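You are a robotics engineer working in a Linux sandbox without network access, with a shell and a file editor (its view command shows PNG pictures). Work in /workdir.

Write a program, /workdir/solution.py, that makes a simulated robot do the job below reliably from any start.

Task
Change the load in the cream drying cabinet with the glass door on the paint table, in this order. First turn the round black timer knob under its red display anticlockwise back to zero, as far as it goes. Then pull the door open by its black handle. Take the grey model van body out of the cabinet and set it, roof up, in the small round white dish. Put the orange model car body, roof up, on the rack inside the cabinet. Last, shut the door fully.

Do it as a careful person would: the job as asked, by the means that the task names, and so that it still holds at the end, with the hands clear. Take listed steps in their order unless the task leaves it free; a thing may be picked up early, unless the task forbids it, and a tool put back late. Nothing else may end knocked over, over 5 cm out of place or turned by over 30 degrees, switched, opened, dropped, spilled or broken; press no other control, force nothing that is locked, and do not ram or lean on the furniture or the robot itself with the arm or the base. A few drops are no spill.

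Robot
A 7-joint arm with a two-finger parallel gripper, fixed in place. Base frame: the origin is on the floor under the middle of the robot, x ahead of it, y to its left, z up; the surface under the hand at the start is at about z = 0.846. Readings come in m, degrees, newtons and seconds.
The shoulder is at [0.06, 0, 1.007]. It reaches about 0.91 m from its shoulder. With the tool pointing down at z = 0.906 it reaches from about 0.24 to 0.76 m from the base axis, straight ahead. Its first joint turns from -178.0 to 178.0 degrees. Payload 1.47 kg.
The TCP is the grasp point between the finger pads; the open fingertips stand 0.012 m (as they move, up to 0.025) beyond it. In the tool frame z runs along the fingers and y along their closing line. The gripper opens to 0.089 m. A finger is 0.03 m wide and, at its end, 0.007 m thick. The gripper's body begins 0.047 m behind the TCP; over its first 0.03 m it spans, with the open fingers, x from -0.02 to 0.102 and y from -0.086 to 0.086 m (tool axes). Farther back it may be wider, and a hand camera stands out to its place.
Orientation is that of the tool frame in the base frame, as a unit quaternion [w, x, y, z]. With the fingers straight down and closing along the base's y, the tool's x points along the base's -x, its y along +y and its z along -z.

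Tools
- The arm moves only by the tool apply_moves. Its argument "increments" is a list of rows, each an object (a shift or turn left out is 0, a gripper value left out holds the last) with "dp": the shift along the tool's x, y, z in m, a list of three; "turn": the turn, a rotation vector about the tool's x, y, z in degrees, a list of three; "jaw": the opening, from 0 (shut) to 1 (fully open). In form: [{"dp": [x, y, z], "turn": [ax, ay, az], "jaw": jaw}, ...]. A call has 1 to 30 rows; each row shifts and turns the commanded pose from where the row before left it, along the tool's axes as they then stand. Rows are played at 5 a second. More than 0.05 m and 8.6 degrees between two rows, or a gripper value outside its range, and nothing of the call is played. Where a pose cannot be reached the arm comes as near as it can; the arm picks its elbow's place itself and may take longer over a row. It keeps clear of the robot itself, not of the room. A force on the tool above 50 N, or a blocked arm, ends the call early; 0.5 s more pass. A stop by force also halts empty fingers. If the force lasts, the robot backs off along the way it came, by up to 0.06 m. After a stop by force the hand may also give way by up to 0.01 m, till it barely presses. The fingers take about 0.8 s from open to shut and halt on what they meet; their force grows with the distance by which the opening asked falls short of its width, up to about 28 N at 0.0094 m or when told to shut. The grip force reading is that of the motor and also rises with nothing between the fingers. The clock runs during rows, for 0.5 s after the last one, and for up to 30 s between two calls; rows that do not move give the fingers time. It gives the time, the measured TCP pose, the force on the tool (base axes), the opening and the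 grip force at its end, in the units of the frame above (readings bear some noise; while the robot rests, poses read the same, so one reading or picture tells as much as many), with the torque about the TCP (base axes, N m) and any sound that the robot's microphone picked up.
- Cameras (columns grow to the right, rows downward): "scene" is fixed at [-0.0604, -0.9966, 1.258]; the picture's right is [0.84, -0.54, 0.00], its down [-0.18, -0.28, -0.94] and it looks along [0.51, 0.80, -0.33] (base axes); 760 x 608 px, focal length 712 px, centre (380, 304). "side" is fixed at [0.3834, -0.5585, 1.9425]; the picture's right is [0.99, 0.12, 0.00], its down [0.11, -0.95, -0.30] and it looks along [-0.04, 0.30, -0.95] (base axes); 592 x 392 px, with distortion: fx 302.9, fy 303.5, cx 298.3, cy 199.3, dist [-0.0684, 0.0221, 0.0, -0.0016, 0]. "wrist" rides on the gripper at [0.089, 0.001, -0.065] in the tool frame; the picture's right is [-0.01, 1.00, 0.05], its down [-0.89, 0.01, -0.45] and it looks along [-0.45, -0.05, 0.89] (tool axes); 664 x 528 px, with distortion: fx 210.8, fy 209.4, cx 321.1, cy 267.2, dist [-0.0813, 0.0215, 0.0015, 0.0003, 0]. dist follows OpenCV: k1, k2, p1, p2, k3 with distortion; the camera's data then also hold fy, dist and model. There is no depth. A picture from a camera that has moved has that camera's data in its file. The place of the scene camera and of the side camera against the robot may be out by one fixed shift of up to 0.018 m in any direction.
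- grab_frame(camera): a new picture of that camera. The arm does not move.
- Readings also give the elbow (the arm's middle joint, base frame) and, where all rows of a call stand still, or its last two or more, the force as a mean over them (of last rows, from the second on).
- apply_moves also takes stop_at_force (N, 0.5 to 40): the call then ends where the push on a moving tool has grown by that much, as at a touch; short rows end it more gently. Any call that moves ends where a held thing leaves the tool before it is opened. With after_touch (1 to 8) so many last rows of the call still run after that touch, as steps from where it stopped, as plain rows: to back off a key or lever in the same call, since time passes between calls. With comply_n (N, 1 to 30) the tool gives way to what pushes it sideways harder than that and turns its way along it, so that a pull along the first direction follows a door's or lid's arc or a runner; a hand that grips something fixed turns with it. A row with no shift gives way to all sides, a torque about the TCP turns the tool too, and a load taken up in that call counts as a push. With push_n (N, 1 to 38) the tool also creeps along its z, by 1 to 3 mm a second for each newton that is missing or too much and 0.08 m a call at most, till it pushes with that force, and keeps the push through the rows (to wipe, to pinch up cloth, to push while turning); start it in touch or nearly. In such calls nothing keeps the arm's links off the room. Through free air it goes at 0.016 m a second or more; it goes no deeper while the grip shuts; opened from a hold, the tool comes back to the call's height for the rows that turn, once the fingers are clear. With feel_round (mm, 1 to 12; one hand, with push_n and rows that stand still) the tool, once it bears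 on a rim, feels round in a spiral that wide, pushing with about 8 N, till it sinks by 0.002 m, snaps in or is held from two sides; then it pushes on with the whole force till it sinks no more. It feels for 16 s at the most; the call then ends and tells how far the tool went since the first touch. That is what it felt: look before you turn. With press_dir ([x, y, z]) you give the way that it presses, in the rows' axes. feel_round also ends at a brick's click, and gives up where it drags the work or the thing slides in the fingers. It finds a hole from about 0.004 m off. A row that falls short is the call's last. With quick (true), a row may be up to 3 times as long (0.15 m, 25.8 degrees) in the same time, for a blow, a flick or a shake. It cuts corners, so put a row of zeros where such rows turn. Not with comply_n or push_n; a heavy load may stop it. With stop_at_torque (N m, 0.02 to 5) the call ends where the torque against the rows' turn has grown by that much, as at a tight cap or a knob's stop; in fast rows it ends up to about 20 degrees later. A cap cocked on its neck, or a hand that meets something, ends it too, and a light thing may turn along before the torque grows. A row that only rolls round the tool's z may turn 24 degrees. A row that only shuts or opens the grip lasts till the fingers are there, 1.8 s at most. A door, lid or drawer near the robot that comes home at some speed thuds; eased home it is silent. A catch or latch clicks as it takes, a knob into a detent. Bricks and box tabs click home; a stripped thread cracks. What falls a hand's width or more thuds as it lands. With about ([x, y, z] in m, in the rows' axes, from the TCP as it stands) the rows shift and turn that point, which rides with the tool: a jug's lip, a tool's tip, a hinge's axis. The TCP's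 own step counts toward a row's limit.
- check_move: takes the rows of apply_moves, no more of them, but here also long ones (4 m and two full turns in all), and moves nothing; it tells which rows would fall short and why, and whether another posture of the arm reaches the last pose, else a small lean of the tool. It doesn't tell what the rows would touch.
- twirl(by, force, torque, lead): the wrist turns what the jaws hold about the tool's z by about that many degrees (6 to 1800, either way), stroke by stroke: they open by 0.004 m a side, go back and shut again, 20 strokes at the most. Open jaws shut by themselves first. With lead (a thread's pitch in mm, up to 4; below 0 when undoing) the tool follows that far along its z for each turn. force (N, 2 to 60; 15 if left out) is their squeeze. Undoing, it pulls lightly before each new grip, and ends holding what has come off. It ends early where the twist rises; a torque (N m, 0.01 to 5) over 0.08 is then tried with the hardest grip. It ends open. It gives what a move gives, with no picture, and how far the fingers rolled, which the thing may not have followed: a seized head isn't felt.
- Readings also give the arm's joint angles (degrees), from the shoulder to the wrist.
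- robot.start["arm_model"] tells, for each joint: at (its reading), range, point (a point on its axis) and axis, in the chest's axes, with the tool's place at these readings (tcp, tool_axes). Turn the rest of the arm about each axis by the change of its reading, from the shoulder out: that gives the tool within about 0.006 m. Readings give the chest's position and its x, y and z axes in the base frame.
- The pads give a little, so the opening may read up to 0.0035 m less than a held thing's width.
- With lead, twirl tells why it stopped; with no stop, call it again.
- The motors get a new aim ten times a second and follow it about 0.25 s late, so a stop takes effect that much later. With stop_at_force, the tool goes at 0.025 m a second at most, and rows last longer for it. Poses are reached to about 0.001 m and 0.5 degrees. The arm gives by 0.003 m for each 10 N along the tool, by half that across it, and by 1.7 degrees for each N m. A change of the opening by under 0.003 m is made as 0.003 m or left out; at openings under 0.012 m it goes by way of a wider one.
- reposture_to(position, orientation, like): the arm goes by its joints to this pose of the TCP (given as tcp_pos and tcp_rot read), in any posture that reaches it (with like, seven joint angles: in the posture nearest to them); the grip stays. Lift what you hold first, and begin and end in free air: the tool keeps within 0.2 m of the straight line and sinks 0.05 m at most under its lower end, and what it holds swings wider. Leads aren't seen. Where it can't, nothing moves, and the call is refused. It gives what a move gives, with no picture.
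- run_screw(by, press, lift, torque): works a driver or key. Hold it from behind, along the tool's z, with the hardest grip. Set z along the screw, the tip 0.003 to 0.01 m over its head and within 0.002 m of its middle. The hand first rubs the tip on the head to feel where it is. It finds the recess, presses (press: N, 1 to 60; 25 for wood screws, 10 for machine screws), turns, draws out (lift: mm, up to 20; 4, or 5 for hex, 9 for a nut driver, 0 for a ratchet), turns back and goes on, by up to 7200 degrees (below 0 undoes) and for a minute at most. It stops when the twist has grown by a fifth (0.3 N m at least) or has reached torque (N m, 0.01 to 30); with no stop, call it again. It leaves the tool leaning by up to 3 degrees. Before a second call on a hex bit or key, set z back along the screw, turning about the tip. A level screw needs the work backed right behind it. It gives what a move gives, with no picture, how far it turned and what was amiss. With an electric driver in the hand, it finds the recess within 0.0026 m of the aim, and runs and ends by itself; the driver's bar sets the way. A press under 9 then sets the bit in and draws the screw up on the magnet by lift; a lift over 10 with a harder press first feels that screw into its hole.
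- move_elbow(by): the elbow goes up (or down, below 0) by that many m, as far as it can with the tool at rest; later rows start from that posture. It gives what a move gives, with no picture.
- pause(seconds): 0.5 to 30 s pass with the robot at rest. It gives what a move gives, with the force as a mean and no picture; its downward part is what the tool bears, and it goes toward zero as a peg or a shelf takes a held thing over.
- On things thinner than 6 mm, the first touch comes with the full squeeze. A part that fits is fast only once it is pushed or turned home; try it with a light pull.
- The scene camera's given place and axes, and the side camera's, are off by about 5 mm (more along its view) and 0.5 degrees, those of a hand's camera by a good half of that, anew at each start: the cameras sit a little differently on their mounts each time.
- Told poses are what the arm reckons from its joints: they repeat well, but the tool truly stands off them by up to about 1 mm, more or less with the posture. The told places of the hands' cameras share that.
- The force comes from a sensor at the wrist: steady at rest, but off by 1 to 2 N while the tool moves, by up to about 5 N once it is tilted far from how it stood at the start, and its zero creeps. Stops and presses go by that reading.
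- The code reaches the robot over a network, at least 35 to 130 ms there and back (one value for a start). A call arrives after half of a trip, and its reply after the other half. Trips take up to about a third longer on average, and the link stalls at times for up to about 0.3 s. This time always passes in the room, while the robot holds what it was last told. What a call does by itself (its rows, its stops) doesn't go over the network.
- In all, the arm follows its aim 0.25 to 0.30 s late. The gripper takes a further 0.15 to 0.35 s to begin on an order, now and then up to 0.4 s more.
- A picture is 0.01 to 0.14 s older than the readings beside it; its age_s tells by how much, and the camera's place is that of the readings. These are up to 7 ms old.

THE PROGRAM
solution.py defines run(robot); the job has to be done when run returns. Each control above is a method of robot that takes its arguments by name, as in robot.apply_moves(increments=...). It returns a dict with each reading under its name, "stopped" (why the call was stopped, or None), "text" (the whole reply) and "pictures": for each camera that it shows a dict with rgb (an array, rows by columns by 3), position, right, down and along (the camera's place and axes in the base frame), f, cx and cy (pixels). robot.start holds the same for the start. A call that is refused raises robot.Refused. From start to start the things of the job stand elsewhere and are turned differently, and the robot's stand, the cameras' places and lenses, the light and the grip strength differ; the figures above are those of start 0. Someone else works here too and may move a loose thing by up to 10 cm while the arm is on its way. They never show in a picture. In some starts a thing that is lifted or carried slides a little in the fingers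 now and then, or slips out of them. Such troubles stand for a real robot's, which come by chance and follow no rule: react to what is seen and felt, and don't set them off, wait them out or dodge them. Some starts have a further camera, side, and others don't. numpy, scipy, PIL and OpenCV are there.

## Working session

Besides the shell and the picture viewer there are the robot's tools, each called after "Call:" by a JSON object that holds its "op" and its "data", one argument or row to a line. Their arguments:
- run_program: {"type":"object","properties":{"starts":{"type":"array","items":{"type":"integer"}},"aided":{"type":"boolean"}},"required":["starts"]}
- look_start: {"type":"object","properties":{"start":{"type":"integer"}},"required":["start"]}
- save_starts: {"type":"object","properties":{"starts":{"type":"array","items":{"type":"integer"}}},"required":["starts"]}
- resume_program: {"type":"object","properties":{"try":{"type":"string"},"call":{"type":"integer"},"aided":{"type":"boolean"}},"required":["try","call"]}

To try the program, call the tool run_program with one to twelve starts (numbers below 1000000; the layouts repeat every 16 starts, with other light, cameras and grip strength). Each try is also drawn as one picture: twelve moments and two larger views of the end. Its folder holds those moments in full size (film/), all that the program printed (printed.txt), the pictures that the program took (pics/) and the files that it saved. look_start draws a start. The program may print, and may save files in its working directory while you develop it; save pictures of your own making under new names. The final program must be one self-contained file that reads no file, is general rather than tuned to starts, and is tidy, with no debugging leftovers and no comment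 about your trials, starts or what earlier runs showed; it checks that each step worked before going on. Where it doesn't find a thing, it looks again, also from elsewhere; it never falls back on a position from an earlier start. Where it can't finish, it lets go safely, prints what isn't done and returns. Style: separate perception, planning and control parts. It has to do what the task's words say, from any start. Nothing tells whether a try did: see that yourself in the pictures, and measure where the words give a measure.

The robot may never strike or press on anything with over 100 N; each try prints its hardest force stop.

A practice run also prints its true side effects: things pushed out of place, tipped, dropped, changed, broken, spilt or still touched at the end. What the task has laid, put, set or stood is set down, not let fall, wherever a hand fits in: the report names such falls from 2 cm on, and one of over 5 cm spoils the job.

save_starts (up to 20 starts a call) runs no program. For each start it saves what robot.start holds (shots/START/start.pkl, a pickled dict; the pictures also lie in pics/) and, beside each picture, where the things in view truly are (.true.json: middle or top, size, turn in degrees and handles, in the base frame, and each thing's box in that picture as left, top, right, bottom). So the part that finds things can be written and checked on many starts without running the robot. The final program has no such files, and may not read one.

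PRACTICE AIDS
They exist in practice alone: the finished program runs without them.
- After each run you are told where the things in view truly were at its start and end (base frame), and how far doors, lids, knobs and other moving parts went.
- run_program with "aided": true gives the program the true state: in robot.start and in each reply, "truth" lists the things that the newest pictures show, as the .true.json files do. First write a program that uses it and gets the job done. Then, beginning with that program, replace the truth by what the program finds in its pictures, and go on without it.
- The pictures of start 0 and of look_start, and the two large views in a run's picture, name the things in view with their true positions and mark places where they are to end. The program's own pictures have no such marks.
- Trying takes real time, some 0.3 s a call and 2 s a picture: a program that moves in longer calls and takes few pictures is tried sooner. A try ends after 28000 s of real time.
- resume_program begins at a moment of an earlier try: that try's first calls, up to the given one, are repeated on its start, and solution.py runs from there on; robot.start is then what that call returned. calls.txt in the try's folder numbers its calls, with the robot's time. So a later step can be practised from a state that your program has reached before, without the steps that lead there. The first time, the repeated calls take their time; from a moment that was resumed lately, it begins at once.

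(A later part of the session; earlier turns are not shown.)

```bash
cd /workdir && wc -l src/*.py && cat dev/build.sh && cat src/a_common.py
```

```text
  236 src/a_common.py
  220 src/b1_view.py
  179 src/b2_cabinet.py
   97 src/b3_things.py
  343 src/c_plan.py
  275 src/d_steps.py
  145 src/e_ctrl.py
  423 src/f_job.py
 1918 total
#!/bin/bash
cd /workdir
if [ "$1" = dev ]; then shift; cat src/*.py dev/spy.py dev/wrap.py "$@" > solution.py; else cat src/*.py > solution.py; fi
python -m py_compile solution.py && wc -l solution.py
"""Change the load of the drying cabinet: timer to zero, door open, van out into
the dish, orange car onto the rack, door shut.

Parts: geometry and the shapes of the things, perception, planning, control, the job.
Poses are 4 x 4 matrices in the base frame, lengths are in m and angles in degrees,
except for joint angles, which are in radians.
"""
from collections import namedtuple
from dataclasses import dataclass
from functools import cached_property, lru_cache, partial
from itertools import islice, product

import cv2
import numpy as np
from scipy import ndimage
from scipy.optimize import least_squares
from scipy.spatial.transform import Rotation


class Trouble(Exception):
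    """A step did not work."""


# =============================================================================
# Geometry
# =============================================================================

def shift(x=0.0, y=0.0, z=0.0):
    pose = np.eye(4)
    pose[:3, 3] = x, y, z
    return pose


def turn(x=0.0, y=0.0, z=0.0):
    """The pose that turns by a rotation vector."""
    pose = np.eye(4)
    pose[:3, :3] = cv2.Rodrigues(np.radians([x, y, z]))[0]
    return pose


def inverse(pose):
    return np.linalg.inv(pose)


def apply(pose, points):
    return np.asarray(points, float) @ pose[:3, :3].T + pose[:3, 3]


def place_all(poses, points):
    """Points of a frame at each of several poses of that frame."""
    return points @ poses[:, :3, :3].transpose(0, 2, 1) + poses[:, None, :3, 3]


def heading(vector):
    return float(np.degrees(np.arctan2(vector[1], vector[0])))


def wrap(angle, period=360.0):
    return (angle + period / 2) % period - period / 2


def unit(vectors):
    return vectors / (np.linalg.norm(vectors, axis=-1, keepdims=True) + 1e-12)


def apart(pose, other):
    return float(np.linalg.norm((pose - other)[:3, 3]))


def step_between(start, end):
    """Shift and rotation vector from one pose to another, in the axes of the first."""
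    step = inverse(start) @ end
    return step[:3, 3], Rotation.from_matrix(step[:3, :3]).as_rotvec(degrees=True)


def subdivide(way, length, angle):
    """The poses of a way, filled in so that no step is longer or turns more than given."""
    poses = [way[0]]
    for start, end in zip(way, way[1:]):
        move, spin = step_between(start, end)
        count = int(max(np.linalg.norm(move) / length, np.linalg.norm(spin) / angle)) + 1
        poses += [start @ shift(*move * k / count) @ turn(*spin * k / count)
                  for k in range(1, count + 1)]
    return poses


def aimed(azimuth, pitch):
    """Tool axes with the fingers along an azimuth, pitched below level, camera underneath."""
    return turn(z=azimuth) @ turn(y=90 + pitch)


@dataclass
class Block:
    """An obstacle: a box between two corners in a frame, or that box swept round the z axis."""
    frame: np.ndarray
    low: tuple
    high: tuple
    swept: bool = False

    def distance(self, points):
        local = (points - self.frame[:3, 3]) @ self.frame[:3, :3]
        if self.swept:
            local[..., 0] = np.hypot(local[..., 0], local[..., 1])
        beyond = np.maximum(np.array(self.low) - local, local - np.array(self.high))
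        return np.linalg.norm(np.maximum(beyond, 0), axis=-1) + np.minimum(beyond.max(axis=-1), 0)

    def hides(self, eye, points):
        """Whether the box is in the line of sight from an eye to each point."""
        start, ends = ((p - self.frame[:3, 3]) @ self.frame[:3, :3] for p in (eye, points))
        low, high = ((np.add(corner, inset) - start) / (ends - start + 1e-12)
                     for corner, inset in ((self.low, 0.001), (self.high, -0.001)))
        enters, leaves = np.minimum(low, high).max(axis=-1), np.maximum(low, high).min(axis=-1)
        return (enters < leaves) & (enters < 1) & (leaves > 0)


# =============================================================================
# Shapes of the things
# =============================================================================
# The cabinet's frame has its origin on the table, under the knob and in the plane
# of the front; x points into the cabinet, y to the left and z up.  The door's frame
# has its origin on the table under the hinge, and the same axes when it is shut.

TABLE_HEIGHT = 0.846  # roughly; it only bounds the search for the cabinet
TABLE_EDGE = -0.33
CABINET_LEFT, CABINET_RIGHT, CABINET_DEPTH = 0.2945, -0.045, 0.221
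CABINET_FOOT, SILL, CEILING, CABINET_TOP = 0.012, 0.028, 0.2225, 0.2325
OPENING_LEFT, OPENING_RIGHT = 0.283, 0.045
DISPLAY, DISPLAY_SIZE = np.array([-0.001, 0.0, 0.19]), np.array([0.0593, 0.0236])
KNOB, KNOB_RADIUS, KNOB_DEPTH = np.array([-0.0165, 0.0, 0.12]), 0.0135, 0.019
BUTTON, BUTTON_RADIUS = np.array([-0.003, -0.017, 0.0497]), 0.009
RACK_TOP, RACK_FRONT, RACK_BACK, RACK_MIDDLE = 0.074, 0.009, 0.207, 0.165
HINGE = (-0.016, 0.295)
DOOR_LEAF, DOOR_RAIL = np.array([(0.001, -0.248, 0.025), (0.012, -0.002, 0.225)]), 0.0285
HANDLE, HANDLE_RADIUS, HANDLE_LENGTH = np.array([-0.0296, -0.232, 0.125]), 0.0045, 0.082
DISH_RADIUS, DISH_BASE, DISH_HEIGHT, DISH_FLOOR = 0.056, 0.049, 0.031, 0.004

JAW_MAX, JAW_TRAVEL, JAW_HANDLE = 0.089, 0.048, 0.032
JAW_RELEASE = 0.012  # the jaws open by this much to let a shell go
FINGER_HALF_WIDTH = 0.016


@dataclass(frozen=True)
class Shell:
    """A model body.  Its frame is at its middle, x towards its nose and z towards its roof."""
    name: str
    size: tuple
    orange: bool
    cabin: tuple  # x of the cabin's rear and front, under the windows
    roof: tuple  # x of the roof's rear and front
    lean: float  # the roll at which it lies on its side windows


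VAN = Shell("van", (0.073, 0.03, 0.028), False, (-0.037, 0.0285), (-0.0365, 0.021), 110)
CAR = Shell("car", (0.08, 0.029, 0.019), True, (-0.0395, 0.0195), (-0.0345, 0.008), 119)


def section(shell, roll):
    """The corners of a shell's cross-section when it is rolled over: their y, and their z."""
    half = np.array([(0.5, -0.5), (0.5, 0.045), (0.34, 0.5)]) * shell.size[1:]
    return turn(x=roll)[1:3, 1:3] @ np.vstack([half, half * (-1, 1)]).T


def resting(shell, frame, x, y, z, yaw, roll=0):
    """The pose of a shell that rests at a place in a frame."""
    return frame @ shift(x, y, z - section(shell, roll)[1].min()) @ turn(z=yaw) @ turn(x=roll)


def roll_of(pose, step=1):
    """By how much a shell is rolled over from roof up, rounded to a step."""
    return step * round(heading(pose[2, 2:0:-1]) / step)


def shell_corners(shell):
    return np.array(list(product((-0.5, 0, 0.5), (-0.5, 0.5), (-0.5, 0.5)))) * shell.size


def shell_block(shell, pose):
    return Block(pose, -np.array(shell.size) / 2, np.array(shell.size) / 2)


def fingertip(opening):
    """How far the fingertips stand beyond the TCP; they swing out as the jaws shut."""
    return float(np.sqrt(0.055 ** 2 - (opening / 2 - 0.009) ** 2)) - 0.03


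def ball_row(start, end, radius, count):
    return [(*point, radius) for point in np.linspace(start, end, count)]


@lru_cache(maxsize=None)
def hand_balls(opening):
    """The gripper with its cameras as balls (x, y, z, radius) in the tool frame."""
    tip, half = fingertip(opening), opening / 2
    knuckle = shift(0, 0.035, -0.091) @ turn(x=-np.degrees(np.arcsin((half - 0.009) / 0.055)))
    side = ball_row((0, half + 0.006, tip - 0.018), (0, half + 0.01, tip - 0.04), 0.009, 3)
    for x in (-1, 1):
        side += ball_row((x * 0.0125, half + 0.004, tip - 0.003),
                         (x * 0.0125, half + 0.004, tip - 0.04), 0.004, 5)
        side += ball_row((x * 0.009, half + 0.011, tip - 0.044),
                         (x * 0.007, half + 0.026, tip - 0.061), 0.01, 3)
        side += ball_row(*apply(knuckle, [(x * 0.005, 0.015, 0.047), (x * 0.005, 0.008, 0.012)]),
                         0.011, 4)
    side += [(0, y, -0.07, 0.025) for y in (0.01, 0.029)]
    side += [(0, 0.022, -0.09, 0.032), (0, 0.014, -0.115, 0.037)]
    side += ball_row((-0.053, 0.012, -0.085), (-0.053, 0.012, -0.115), 0.007, 4)
    side += [(x, 0.008, z, 0.011) for x, z in
             ((0.096, -0.068), (0.084, -0.076), (0.104, -0.082), (0.092, -0.09))]
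    middle = (ball_row((0, 0, -0.13), (0, 0, -0.19), 0.04, 4)
              + ball_row((0.04, 0, -0.12), (0.085, 0, -0.09), 0.008, 4))
    return np.vstack([middle, side, np.multiply(side, (1, -1, 1, 1))])


def door_frame(cabinet, angle):
    return cabinet @ shift(*HINGE) @ turn(z=-angle)


def cabinet_blocks(cabinet):
    """The cabinet's control box, left wall, top and bottom."""
    right, left, depth = CABINET_RIGHT, CABINET_LEFT, CABINET_DEPTH
    return [Block(cabinet, (0, right, CABINET_FOOT), (depth, OPENING_RIGHT, CABINET_TOP)),
            Block(cabinet, (0, OPENING_LEFT, CABINET_FOOT), (depth, left, CABINET_TOP)),
            Block(cabinet, (0, right, CEILING), (depth, left, CABINET_TOP)),
            Block(cabinet, (0, right, CABINET_FOOT), (depth, left, SILL))]


def rack_block(cabinet):
    return Block(cabinet, (RACK_FRONT, 0, RACK_TOP - 0.004), (RACK_BACK, CABINET_LEFT, RACK_TOP))


def door_blocks(cabinet, angle):
    """The door's leaf and its handle."""
    door = door_frame(cabinet, angle)
    half = np.array([HANDLE_RADIUS, HANDLE_RADIUS, HANDLE_LENGTH / 2])
    return [Block(door, *DOOR_LEAF), Block(door, HANDLE - half, (HANDLE + half) * (0, 1, 1))]
```

```bash
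cd /workdir && cat src/d_steps.py
```

```text
def crampedness(gap, roomy=0.015):
    return max(0.0, 1 - gap / roomy)


def pad_reach(width, tilt):
    """How far the pads reach beyond the TCP in a direction tilted from the tool's axis."""
    tilt = np.radians(tilt)
    return fingertip(width) * np.cos(tilt) + FINGER_HALF_WIDTH * abs(np.sin(tilt))


def look_options(scene, lens, eyes, target):
    """Poses that put the hand camera at one of the eyes, the target in the free part of its view."""
    blocks, options = scene.blocks(), []
    for (rank, eye), roll, lean in product(enumerate(eyes), range(0, 360, 45), (6, 19)):
        sight = unit(target - eye)
        pose = (shift(*eye) @ aimed(heading(sight), np.degrees(np.arcsin(-sight[2])))
                @ turn(z=roll) @ turn(y=lean) @ shift(*-lens))
        if hand_clearance(blocks, [pose], JAW_TRAVEL) > 0.035:
            options.append(Option(0.2 * rank + 0.4 * (1 + pose[2, 2]), [pose], blocks))
    return options


def knob_options(scene, stroke):
    """Ways to pinch the knob and turn it back, the hand leaning away from the door."""
    options = []
    beside = door_blocks(scene.cabinet, scene.door) + [Block(scene.cabinet, (-1,) * 3, (1, 1, 0.02))]
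    for roll, tilt in product(range(0, 360, 15), (-25, -15, 0, 15, 25)):
        hold = shift(-0.003 - pad_reach(2 * KNOB_RADIUS, tilt), 0,
                     fingertip(2 * KNOB_RADIUS) * np.sin(np.radians(tilt))) @ aimed(0, tilt)
        way = [scene.cabinet @ shift(z=KNOB[2]) @ turn(x=roll - angle) @ hold
               for angle in np.linspace(0, stroke, 9)]
        way = [way[0] @ shift(z=-0.07)] + way + [way[-1] @ shift(z=-0.07)]
        gap = hand_clearance(beside, way, JAW_TRAVEL)
        if gap > 0.008 and hand_clearance(scene.blocks(["knob"]), way, JAW_TRAVEL) > 0.002:
            cost = 2 * crampedness(gap, 0.025) + abs(tilt) / 100
            options.append(Option(cost, way, scene.blocks()))
    return options


def door_options(scene, goal):
    """Ways to take the handle and swing the door from where it is to an angle."""
    options, others, leaf = [], scene.blocks(["door"]), door_blocks(scene.cabinet, scene.door)[:1]
    angles = np.linspace(scene.door, goal, int(abs(goal - scene.door) / 8) + 2)
    for (pitch, roll), skew in product(((30, 0), (45, 0), (58, 0), (70, 0), (25, 180), (38, 180)),
                                       (0, -20, 20)):
        pointing = shift(*HANDLE + (0, 0, 0.0003 * pitch)) @ turn(z=skew)
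        hold = pointing @ shift(0.02 - abs(skew) * 0.0002 - pad_reach(2 * HANDLE_RADIUS, pitch))
        off = hold @ shift(-0.055, 0, 0.01)
        way = [door_frame(scene.cabinet, angle) @ place @ aimed(0, pitch) @ turn(z=roll)
               for angle, place in [(scene.door, off), *product(angles, [hold]), (goal, off)]]
        if min(hand_clearance(leaf, way[:2], JAW_HANDLE) + 0.003,
               hand_clearance(others, way, JAW_HANDLE)) > 0.005:
            options.append(Option(abs(pitch - 35) / 100 + abs(skew) / 60, way, others, goal))
    return options


@dataclass
class Grip:
    """A way to hold a shell."""
    cost: float
    pick: np.ndarray  # the tool's pose as the jaws shut
    held: np.ndarray  # the tool's pose in the shell's frame once they have
    width: float
    opening: float


@dataclass
class Transfer:
    """A shell's move: the tool's ways to it, with it in free air and close in, and away from it."""
    grip: Grip
    target: np.ndarray
    way_in: list
    carry: list
    entry: list
    way_out: list


def pinch(width, pitch, offset, height):
    """The tool's pose against a shell's foot, with the pads' lowest corner at a height."""
    slant = np.radians(pitch)
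    ahead = fingertip(width) * np.cos(slant) - FINGER_HALF_WIDTH * np.cos(slant) * np.sin(slant)
    return shift(-offset - ahead, 0, height + pad_reach(width, 90 - pitch)) @ aimed(0, pitch)


def foot(shell, pose):
    """The frame under a shell's middle, x along its length, and its width and height as it lies."""
    across, up = section(shell, roll_of(pose))
    return pose @ turn(x=-roll_of(pose)) @ shift(z=up.min()), np.ptp(across), np.ptp(up)


def flank_grips(shell, pose):
    """Grips across a shell.  If it lies askew or leans, the jaws turn it square as they shut."""
    base, span, top = foot(shell, pose)
    square = resting(shell, np.eye(4), 0, 0, 0, 0, roll_of(pose, 90))
    width = foot(shell, square)[1]
    heights = [height for height in (0.004, 0.011) if height < top - 0.014]
    for end, skew, pitch, offset, height in product(
            (0, 180), (0, -18, 18, -34, 34), (22, 30, 38, 41, 44, 47, 52, 65, 90),
            (0, 0.009, 0.017, 0.024), heights):
        hold = pinch(width, pitch, offset, height)
        pick = base @ turn(z=end) @ shift(-offset) @ turn(z=skew) @ shift(offset) @ hold
        yield Grip(20 * offset + abs(skew) / 20, pick, inverse(square) @ turn(z=end) @ hold,
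                   width, span + 0.018 + abs(skew) * 0.0006)


def end_grips(shell, pose):
    """Grips from nose to tail, with which a shell can be rolled over."""
    for side, pitch, offset in product((-90, 90), (22, 35, 50, 60, 75, 90, 110, 125, 140),
                                       (0, -0.005, 0.005, -0.01, 0.01)):
        pick = foot(shell, pose)[0] @ turn(z=side) @ pinch(shell.size[0], pitch, offset, 0.003)
        yield Grip(50 * abs(offset), pick, inverse(pose) @ pick, shell.size[0], JAW_MAX)


def way_from(scene, tool, pose):
    """The tool's way from a resting shell into free air: up, or along it and out of the doorway."""
    if not scene.inside(pose):
        return [tool, scene.moved(tool, up=0.012), scene.moved(tool, up=0.05)]
    along = scene.cabinet @ turn(z=wrap(heading(pose[:, 0]) - heading(scene.cabinet[:, 0]), 90))
    lifted = scene.moved(tool, up=0.007)
    clear = shift(*-0.055 * along[:3, 0]) @ lifted
    return [tool, lifted, clear, scene.moved(clear, scene.local(pose)[0] + 0.015)]


def way_cost(scene, shell, way, opening):
    """How cramped a way is for the hand; infinite where it would touch something."""
    if hand_clearance(scene.supports(), way, opening) < 0.0018:
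        return np.inf
    gap = hand_clearance(scene.things([shell]), way[:2], opening)
    if gap > 0.003:
        gap = hand_clearance(scene.things([shell]), way, opening)
    return 1.5 * crampedness(gap, 0.012) if gap > 0.003 else np.inf


def carry_way(scene, shell, grip, leave, goal):
    """A low way, off the table's edge, on which the hand and its load touch nothing, or None."""
    load, blocks = apply(inverse(grip.held), shell_corners(shell)), scene.blocks([shell])

    def gap(way):
        tools = np.array(subdivide(way, 0.01, 5))
        return min(clearance(blocks, place_all(tools, load), 0).min(),
                   hand_clearance(blocks, way, grip.width))

    inward = TABLE_EDGE + 0.09 - scene.local(leave[-1])[0]
    if inward > 0 and gap([leave[1], scene.moved(leave[-1], -inward)]) > 0.01:
        leave = leave[:2] + [scene.moved(leave[-1], -inward)]
    lowest = min(leave[-1][2, 3], goal[2, 3])
    for rise, back in product((0, 0.04), (0, 0.04, 0.09)):
        across = [scene.moved(pose, back, lowest + rise - pose[2, 3]) for pose in (leave[-1], goal)]
        if gap(leave[-1:] + across + [goal]) > 0.01:
            return leave[1:] + across + [goal]
    return None


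def delivery_options(scene, shell, starts, targets):
    """Ways to set a shell down at one of the targets, given as (cost, pose).

    The starts are (cost, grip, the tool's way from where it holds the shell into free air)."""
    pairs, options = [], []
    for cost, grip, leave in starts:
        if len(pairs) > 150 or (len(pairs) > 20 and grip.cost > 0.8):
            break
        for extra, target in targets:
            arrive = way_from(scene, target @ grip.held, target)
            swing = np.linalg.norm(step_between(leave[0], arrive[0])[1])
            total = cost + extra + swing / 400 + way_cost(
                scene, shell, arrive, min(grip.width + JAW_RELEASE, JAW_MAX))
            if np.isfinite(total):
                pairs.append((total, grip, target, leave, arrive))
    for cost, grip, target, leave, arrive in sorted(pairs, key=lambda pair: pair[0])[:60]:
        if (scene.inside(leave[0] @ inverse(grip.held)) and scene.inside(target)
                and np.isfinite(way_cost(scene, shell, [leave[1], arrive[1]], grip.width))):
            carry, entry = leave[1:2], arrive[1:2]
        else:
            carry, entry = carry_way(scene, shell, grip, leave, arrive[-1]), arrive[-2:0:-1]
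        if carry:
            options.append(Option(cost, leave[::-1] + carry + entry + arrive, scene.blocks([shell]),
                                  Transfer(grip, target, leave[::-1], carry, entry, arrive)))
    return options


def transfer_options(scene, shell, grips, targets):
    """Ways to take a shell with one of the grips and move it to one of the targets."""
    pose = scene.shells[shell]

    def starts():
        for grip in sorted(grips(shell, pose), key=lambda grip: grip.cost):
            leave = way_from(scene, grip.pick, pose)
            if hand_clearance([shell_block(shell, pose)], leave, grip.opening) > 0:
                cost = grip.cost + way_cost(scene, shell, leave, grip.opening)
                if np.isfinite(cost):
                    yield cost, grip, leave

    def elsewhere(target):
        return (apart(target, pose) > 0.02 or abs(target[:3, 0] @ pose[:3, 0]) < 0.95
                or target[2, :3] @ pose[2, :3] < 0.99)

    return delivery_options(scene, shell, starts(), [pair for pair in targets if elsewhere(pair[1])])


def drag_options(scene, shell):
    """Ways to set the shut fingertips on a shell and draw it to where there is more room."""
    pose, options = scene.shells[shell], []
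    x, y, _ = scene.local(pose)
    goal = (0.065, np.clip(y, 0.125, 0.2)) if scene.inside(pose) else (-0.17, 0.1)
    slide = scene.cabinet[:3, :2] @ np.clip(np.subtract(goal, (x, y)), -0.06, 0.06)
    if np.linalg.norm(slide) < 0.015:
        return []
    (base, _, top), blocks = foot(shell, pose), scene.blocks([shell])
    corners = np.array(list(product((-0.015, 0.015), (-0.007, 0.007), [fingertip(0)])))
    pitches = (10, 18, 26) if scene.inside(pose) else (50, 70)
    for offset, azimuth, pitch, roll in product((-0.012, 0.004), range(-36, 37, 12), pitches,
                                                range(0, 360, 30)):
        axes = aimed(heading(scene.cabinet[:, 0]) + azimuth, pitch) @ turn(z=roll)
        heights = apply(axes, corners)[:, 2]
        lowest = corners[heights < heights.min() + 1e-4].mean(axis=0)
        touch = shift(*apply(base, (offset, 0, top))) @ axes @ shift(*-lowest)
        if hand_clearance(blocks, [touch], 0) < 0.003:
            continue
        way_in = way_from(scene, touch, pose)[::-1]
        way = way_in + way_from(scene, shift(*slide) @ touch, shift(*slide) @ pose)
        gap = min(hand_clearance(blocks, way, 0), hand_clearance(blocks, way[:1], JAW_TRAVEL))
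        if gap > 0.003:
            options.append(Option(crampedness(gap, 0.012), way, blocks, (way_in, slide)))
    return options


def dish_targets(scene, shell):
    return [(0.0, resting(shell, scene.dish, 0, 0, DISH_FLOOR, yaw)) for yaw in range(0, 360, 20)]


def rack_targets(scene, shell, depths=(0.09, 0.08, 0.07)):
    return [(0.15 * rank, resting(shell, scene.cabinet, depth, RACK_MIDDLE - 0.01, RACK_TOP, yaw))
            for (rank, depth), yaw in product(enumerate(depths), (0, 180))]


def table_targets(scene, shell, rolls):
    """Free places on the table; best are those in front of the doorway and in line with it."""
    places = [(x, y) for y, x in product((0.13, 0.05, -0.05, -0.15), (-0.15, -0.21)) if clearance(
        scene.things([shell]), apply(scene.cabinet, [(x, y, 0.015)]), 0.065) > 0]
    return [(0.1 * rank + abs(wrap(yaw, 180)) / 60, resting(shell, scene.cabinet, x, y, 0, yaw, roll))
            for (rank, (x, y)), yaw, roll in product(enumerate(places[:3]), range(0, 360, 45), rolls)]


def next_moves(scene, shell, goals):
    """Ways to get a shell nearer to its goals, one kind after another, the most direct first."""
    pose, move = scene.shells[shell], partial(transfer_options, scene, shell)
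    roll, inside = roll_of(pose, 90), scene.inside(pose)
    if roll:
        # From its roof it is rolled onto its side; from there so far that it settles upright.
        rolls = (shell.lean, -shell.lean) if abs(roll) == 180 else [np.copysign(32, roll)]
        yield move(end_grips, table_targets(scene, shell, rolls))
    else:
        yield move(flank_grips, goals)
        if inside != scene.inside(goals[0][1]):
            yield move(flank_grips, rack_targets(scene, shell, (0.04, 0.033, 0.027)))
    if inside:
        yield drag_options(scene, shell)
    for grips in (flank_grips, end_grips):
        yield move(grips, table_targets(scene, shell, [roll]))
    if not inside:
        yield drag_options(scene, shell)


def stands_in_dish(scene, shell):
    pose = scene.shells[shell]
    corners = apply(inverse(scene.dish) @ pose, shell_corners(shell))
    return pose[2, 2] > 0.99 and np.hypot(*corners[:, :2].T).max() < DISH_RADIUS


def stands_on_rack(scene, shell):
    pose = scene.shells[shell]
    corners = apply(inverse(scene.cabinet) @ pose, shell_corners(shell))
    return pose[2, 2] > 0.99 and scene.inside(pose) and corners[:, 0].min() > RACK_FRONT + 0.01
```

```bash
cd /workdir && cat src/f_job.py
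```

```text
class Scout:
    """Takes the hand camera to where it sees what is asked for, and enters that in the scene.

    Places are given in the cabinet's frame."""

    RACK = (0.1, RACK_MIDDLE)
    TABLE = ((-0.16, 0.1), (-0.18, -0.1), (-0.2, -0.28), (-0.3, 0.28))

    def __init__(self, robot, pilot):
        self.robot, self.pilot, self.arm, self.scene = robot, pilot, pilot.arm, pilot.scene
        self.lens = apply(inverse(self.arm.pose), robot.start["pictures"]["wrist"]["position"])
        self.mount = np.eye(4)
        self.calibration = None
        self.doubted = np.eye(4)

    def picture(self, camera):
        return self.robot.grab_frame(camera=camera)["pictures"][camera]

    def glance(self):
        """A view from the hand camera where it is, without the gripper."""
        arm = self.arm
        arm.rest()
        view, balls = View(self.picture("wrist")), hand_balls(arm.opening)
        view.pose = arm.deviation @ view.told @ self.mount
        balls = balls[(np.abs(balls[:, 0]) < 0.03) & (balls[:, 2] > -0.1)]
        view.mask(apply(arm.pose, balls[:, :3]), balls[:, 3])
        if self.calibration:
            self.calibrate(view)
        return view

    def calibrate(self, view):
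        """Learn from a new view, if it shows the cabinet."""
        arm, scene = self.arm, self.scene
        edges = trace_cabinet(view, scene.cabinet, scene.door)
        if edges:
            scene.cabinet, self.mount, arm.zero_errors = self.calibration.add(view, arm.posture, edges)
            arm.aim, view.pose = arm.pose, arm.deviation @ view.told @ self.mount

    def look(self, target, *stations):
        """Views of a target, one from each station (a choice of eyes) that the arm can reach."""
        place = partial(apply, self.scene.cabinet)
        return [self.glance() for eyes in stations
                if self.pilot.reach(look_options(self.scene, self.lens, place(eyes), place(target)))]

    def look_at(self, place, rise):
        """Views of a place on the rack or on the table from two sides."""
        if place[0] > 0:
            return self.look((0.08, RACK_MIDDLE, 0.1), *(
                [(x - rise, y, 0.19 + rise) for x in (-0.15, -0.19, -0.23)] for y in (0.08, 0.2)))
        return self.look((*place, 0.01), *(
            [(place[0] + 0.095 * np.cos(angle), place[1] + 0.095 * np.sin(angle), height + rise)
             for height in (0.19, 0.26, 0.35) for angle in np.radians([120 * side, 150 * side])]
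            for side in (1, -1)))

    def guess_cabinet(self):
        """The cabinet's rough pose from any camera; the hand rolls to look round if need be."""
        fixed = [camera for camera in self.robot.start["pictures"] if camera != "wrist"]
        roll = 60 * np.copysign(1, self.arm.posture[6])
        for _ in range(4):
            views = [View(self.picture(camera)) for camera in fixed] + [self.glance()]
            find = best_find(map(search_cabinet, views), 0)
            if find:
                return find.pose
            self.arm.move([self.arm.aim @ shift(z=-0.02) @ turn(z=roll)])
        raise Trouble("the cabinet isn't in sight")

    def locate_cabinet(self):
        scene, middle = self.scene, (0, 0.08, 0.13)
        scene.cabinet = self.guess_cabinet()
        for side in (0, -0.08, 0.08, -0.04):
            self.calibration = None
            views = self.look(middle, [(-0.3, 0.1 + side, 0.38), (-0.24, 0.1 + side, 0.4)])
            find = best_find(map(search_cabinet, views), 0)
            if not find:
                continue
            scene.cabinet, scene.door = find.pose, search_door(views, find.pose, -2, 110) or 0.0
            self.calibration = Calibration(self.arm.chain, find.pose)
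            self.calibrate(views[0])
            self.look(middle, [(-0.27, 0.22 + side, 0.22), (-0.3, 0.2 + side, 0.3)],
                      [(-0.25, 0.05 + side, 0.24), (-0.27, 0.05 + side, 0.3)],
                      [(-0.19, side - 0.07, 0.19), (-0.22, side - 0.08, 0.25)])
            if len(self.calibration.sightings) >= 3:
                return
        raise Trouble("the cabinet can't be made out")

    def survey(self):
        """Find the dish and the car, so that the hand keeps off them."""
        scene, spots = self.scene, self.scene.spots(self.TABLE[0], 1.0)
        views = [view for y in (0.1, -0.2)
                 for view in self.look((-0.18, y, 0), [(-0.25, y, 0.38), (-0.2, y / 2, 0.42)])]
        if not self.note_dish(views, spots):
            self.locate_dish()
        car = views and search_shell(views, scene.cabinet, spots, CAR)
        if car:
            scene.shells[CAR] = car.pose

    def note_dish(self, views, spots):
        """Enter the dish's place if the views show it; tells whether they do."""
        find = views and search_dish(views, self.scene.cabinet, spots)
        if find:
            self.scene.dish = find.pose
        return bool(find)

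    def search_round(self, last, places):
        """Views with their places: where a thing last was, elsewhere, then all from farther off."""
        first = [] if last is None else [self.scene.local(last)[:2]]
        for place, rise in [*product(first, (0, 0.04)),
                            *((place, rise) for rise in (0, 0.04) for place in places)]:
            views = self.look_at(place, rise)
            if views:
                yield views, place

    def locate_dish(self):
        for views, place in self.search_round(self.scene.dish, self.TABLE):
            if self.note_dish(views, self.scene.spots(place, 0.2)):
                return
        raise Trouble("the dish isn't in sight")

    def locate_shell(self, shell):
        """Look for a shell.  A faint match at a new place counts only once no better one shows."""
        scene, last, finds = self.scene, self.scene.shells.get(shell), []
        for views, place in self.search_round(last, (self.RACK, *self.TABLE)):
            if place[0] <= 0:
                self.note_dish(views, scene.spots(place, 0.2))
            finds.append(search_shell(views, scene.cabinet, scene.spots(place, 0.15), shell))
            find = best_find(finds, 0)
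            if find and (shell.orange or find.rating > 0.8 - 0.03 * len(finds)
                         or (last is not None and apart(find.pose, last) < 0.015)):
                scene.shells[shell] = find.pose
                return
        raise Trouble(f"the {shell.name} isn't in sight")

    def locate_door(self):
        """Measure the door's angle from where the hand is, or else from above."""
        scene = self.scene
        angle = search_door([self.glance()], scene.cabinet, max(-2, scene.door - 30), scene.door + 30)
        for y in (0.05, 0.15, 0.3):
            for view in self.look((-0.1, 0.2, 0.13), [(-0.3, y, 0.4)]) if angle is None else []:
                angle = search_door([view], scene.cabinet, -2, 120)
        if angle is None:
            raise Trouble("the door can't be made out")
        scene.door = angle

    def knob_setting(self):
        """Read the knob from where the hand is, or else from in front of it."""
        setting = read_knob(self.glance(), self.scene.cabinet)
        for y in (0, -0.06):
            eyes = [(-0.2, y, 0.17), (-0.23, y, 0.24)]
            for view in self.look(KNOB, eyes) if setting is None else []:
                setting = read_knob(view, self.scene.cabinet)
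        if setting is None:
            raise Trouble("the knob's mark can't be made out")
        return setting

    def still_there(self, shell):
        """Check a shell's place from close by, unless it was doubted there and found there again."""
        pose = self.scene.shells[shell]
        if (apart(pose, self.doubted) < 0.005
                or shell_in_place(self.glance(), self.scene.cabinet, shell, pose)):
            return True
        self.doubted = pose
        return False

    def dish_moved(self):
        """Look at the dish from where the hand is; tells whether it stands somewhere else now."""
        scene = self.scene
        find = search_dish([self.glance()], scene.cabinet, scene.spots(scene.local(scene.dish), 0.13))
        if not find or apart(find.pose, scene.dish) < 0.008:
            return False
        scene.dish = find.pose
        return True


# =============================================================================
# The job
# =============================================================================

class Job:
    DOOR_OPEN, DOOR_ENOUGH = 92, 80
    TOUCH = 4.0  # N

    def __init__(self, robot):
        chain = Chain(robot.start)
        self.scene, self.arm, self.planner = Scene(), Arm(robot, chain), Planner(chain)
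        self.pilot = Pilot(self.arm, self.planner, self.scene)
        self.scout = Scout(robot, self.pilot)
        self.loaded = False

    # ---- the timer

    def zero_timer(self):
        arm, scene = self.arm, self.scene
        for _ in range(8):
            option = self.first_reached(knob_options(scene, stroke) for stroke in (72, 40, 25))
            if option is None:
                raise Trouble("the hand can't get at the knob")
            before = self.scout.knob_setting()
            if not self.pilot.return_to(option):
                continue
            at_stop = False
            if arm.move(option.way[1:2], stop_at_force=8):
                arm.set_jaws(0)
                if arm.holds(2 * KNOB_RADIUS):
                    at_stop = self.turn_knob(option.way[1], option.way[-2], before)
                arm.set_jaws(JAW_TRAVEL)
            arm.move([arm.aim @ shift(z=-0.07)], speed=0.1)
            if at_stop and abs(self.scout.knob_setting()) < 7:
                return
        raise Trouble("the knob doesn't come to its stop at zero")

    def turn_knob(self, start, end, setting):
        """Turn the held knob back, slowly near zero; tells whether it came to its stop.

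        There the twist either ends the turn, or the pads slip on the knob."""
        arm, axis = self.arm, self.scene.cabinet @ shift(z=KNOB[2])

        def turned(pose):
            return np.linalg.norm(step_between(start, pose)[1])

        def twist(goal, spin, torque):
            angles = np.linspace(turned(arm.aim), min(goal, turned(end)), 6)[1:]
            return arm.move([axis @ turn(x=-angle) @ inverse(axis) @ start for angle in angles],
                            spin=spin, stop_at_torque=torque)

        if setting > 10:
            twist(setting - 8, 14, 0.6)
        for _ in range(8):
            reached = turned(arm.pose)
            if twist(setting + 10, 5, 0.35):
                return turned(arm.pose) > setting + 7
            if turned(arm.pose) < reached + 2:
                return True
        return False

    # ---- the door

    def open_door(self):
        for _ in range(6):
            if self.scene.door > self.DOOR_ENOUGH:
                return
            self.swing_door([goal for goal in (self.DOOR_OPEN, 84, 65, 45, 30)
                             if goal > self.scene.door + 3])
        raise Trouble("the door doesn't open")

    def shut_door(self):
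        for _ in range(6):
            home = self.swing_door([0] + [goal for goal in (25, 45, 65) if goal < self.scene.door - 5])
            if home and self.scene.door < 2:
                return
        raise Trouble("the door doesn't shut")

    def swing_door(self, goals):
        """Swing the door by its handle to the first of some angles that the arm can do.

        Tells whether it was pressed home."""
        arm, scene, home = self.arm, self.scene, False
        option = self.first_reached(door_options(scene, goal) for goal in goals)
        if option is None:
            raise Trouble("the hand can't get at the door's handle")
        expected = scene.door
        self.scout.locate_door()
        if abs(scene.door - expected) > 4 or not self.pilot.return_to(option):
            return False
        hold = inverse(door_frame(scene.cabinet, expected)) @ option.way[1]
        arm.set_jaws(JAW_HANDLE)
        if arm.move([door_frame(scene.cabinet, scene.door) @ hold], stop_at_force=self.TOUCH):
            arm.set_jaws(0)
            if arm.holds(2 * HANDLE_RADIUS + 0.003):
                home = self.lead_handle(hold, option.details)
            arm.set_jaws(JAW_HANDLE)
        arm.move([arm.aim @ inverse(option.way[1]) @ option.way[0]], speed=0.08)
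        self.scout.locate_door()
        return home

    def lead_handle(self, hold, goal):
        """Lead the held handle round the hinge; at zero, ease the door home till its catch takes."""
        arm, scene, home = self.arm, self.scene, False
        clicks, shut = arm.clicks, door_frame(scene.cabinet, 0)

        def angle():
            return wrap(heading(hold[:, 3]) - heading(apply(inverse(shut), arm.pose[:3, 3])))

        def arc(end):
            angles = np.linspace(angle(), end, int(abs(end - angle()) / 3) + 2)[1:]
            return [door_frame(scene.cabinet, step) @ hold for step in angles]

        near = goal == 0 and angle() < 4
        if (near or arm.move(arc(max(goal, 4)), speed=0.07, comply_n=8)) and goal == 0:
            for force in (15, 26, 38):
                home = not arm.move(arc(-5), speed=0.008, stop_at_force=force)
                if arm.clicks > clicks or not home:
                    break
        scene.door = max(0.0, angle())
        return home

    # ---- the shells

    def unload_van(self):
        self.bring(VAN, dish_targets, stands_in_dish)

    def load_car(self):
        self.bring(CAR, rack_targets, stands_on_rack)

    def first_reached(self, kinds):
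        """Go to the beginning of an option of the first kind that has one, and give it."""
        return next(filter(None, map(self.pilot.reach, kinds)), None)

    def bring(self, shell, goals, has_arrived):
        """Look at a shell and move it on, again and again till it is seen to stand at its goal."""
        for _ in range(12):
            self.scout.locate_shell(shell)
            if has_arrived(self.scene, shell):
                return
            option = self.first_reached(next_moves(self.scene, shell, goals(self.scene, shell)))
            if option is None:
                raise Trouble(f"the hand can't get at the {shell.name}")
            if not isinstance(option.details, Transfer):
                self.drag(*option.details)
            elif self.pick(shell, option.details):
                self.deliver(shell, option.details, goals)
        raise Trouble(f"the {shell.name} doesn't get to its place")

    def pick(self, shell, plan):
        """Take hold of a shell, unless it is no longer where it was seen."""
        arm = self.arm
        arm.set_jaws(plan.grip.opening)
        if (arm.move(plan.way_in[:-2], stop_at_force=self.TOUCH) and self.scout.still_there(shell)
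                and arm.move(plan.way_in[-2:], speed=0.025, stop_at_force=self.TOUCH)
                and self.scout.still_there(shell)):
            arm.set_jaws(0)
            self.loaded = arm.holds(plan.grip.width)
        if not self.loaded:
            arm.set_jaws(plan.grip.opening)
            self.pilot.withdraw()
        return self.loaded

    def deliver(self, shell, plan, goals):
        """Carry the held shell to its target and set it down; on the table if the way is barred."""
        arm, scene = self.arm, self.scene
        for _ in range(4):
            carried = arm.move(plan.carry, speed=0.08, spin=30)
            moved = carried and not scene.inside(plan.target) and self.scout.dish_moved()
            if carried and not moved and self.set_down(shell, plan):
                return
            arm.rest()
            self.loaded = arm.holds(plan.grip.width)
            if not self.loaded:
                break
            targets = table_targets(scene, shell, [roll_of(plan.target)])
            if moved:
                targets = goals(scene, shell) + [(cost + 2, pose) for cost, pose in targets]
            else:
                self.pilot.withdraw()
            other = self.replan(shell, plan.grip, targets)
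            if other is None:
                break
            plan = other
        pose = arm.pose @ inverse(plan.grip.held)
        scene.shells[shell] = pose if scene.inside(pose) else shift(z=-scene.local(pose)[2]) @ pose
        self.let_go()

    def replan(self, shell, grip, targets):
        """A Transfer of the held shell from where the hand is, or None."""
        arm = self.arm
        for option in delivery_options(self.scene, shell, [(0, grip, [arm.aim] * 2)], targets):
            if self.planner.can_follow(arm.posture, option.way, option.blocks):
                return option.details
        return None

    def set_down(self, shell, plan):
        """Feel the held shell down onto its target and leave it; tells whether it got there."""
        arm, scene, goal = self.arm, self.scene, plan.way_out[0]
        if not arm.move(plan.entry, speed=0.025, stop_at_force=self.TOUCH):
            return False
        for force in (3, 6):
            if arm.pose[2, 3] > goal[2, 3] + 0.002:
                arm.move([scene.moved(goal, up=-0.004)], speed=0.005, stop_at_force=force)
        scene.shells[shell], self.loaded = plan.target, False
        arm.set_jaws(plan.grip.width + JAW_RELEASE)
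        arm.move(plan.way_out[1:], speed=0.06)
        return True

    def drag(self, way_in, slide):
        """Feel for a shell's top with the shut fingers and draw it along under them."""
        arm, scene = self.arm, self.scene
        arm.set_jaws(0)
        if (arm.move(way_in[:-1], stop_at_force=self.TOUCH)
                and not arm.move([scene.moved(way_in[-1], up=-0.004)], speed=0.004, stop_at_force=3)):
            pressed = scene.moved(arm.aim, up=-0.0007)
            arm.move([pressed, shift(*slide) @ pressed], speed=0.025, stop_at_force=10)
        self.pilot.withdraw()

    def let_go(self):
        """Lower a held shell till it touches something, open the jaws and back off."""
        arm = self.arm
        if self.loaded:
            height = self.scene.local(arm.aim)[2]
            arm.move([self.scene.moved(arm.aim, up=-height)], speed=0.01, stop_at_force=self.TOUCH)
        self.loaded = False
        arm.set_jaws(max(arm.opening + JAW_RELEASE, JAW_HANDLE))
        self.pilot.withdraw()


def run(robot):
    job = Job(robot)
    steps = [("find the cabinet", job.scout.locate_cabinet),
             ("look over the table", job.scout.survey),
             ("turn the timer to zero", job.zero_timer),
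             ("open the door", job.open_door),
             ("set the van in the dish", job.unload_van),
             ("put the car on the rack", job.load_car),
             ("see that the van is still in the dish", job.unload_van),
             ("shut the door", job.shut_door)]
    for number, (_, step) in enumerate(steps):
        try:
            step()
        except (Trouble, robot.Refused) as trouble:
            print(f"Stopped: {trouble}. Not done: {', '.join(name for name, _ in steps[number:])}.")
            if job.arm.squeezing:
                job.let_go()
            break
    if job.scene.cabinet is not None:
        job.pilot.rise()
```

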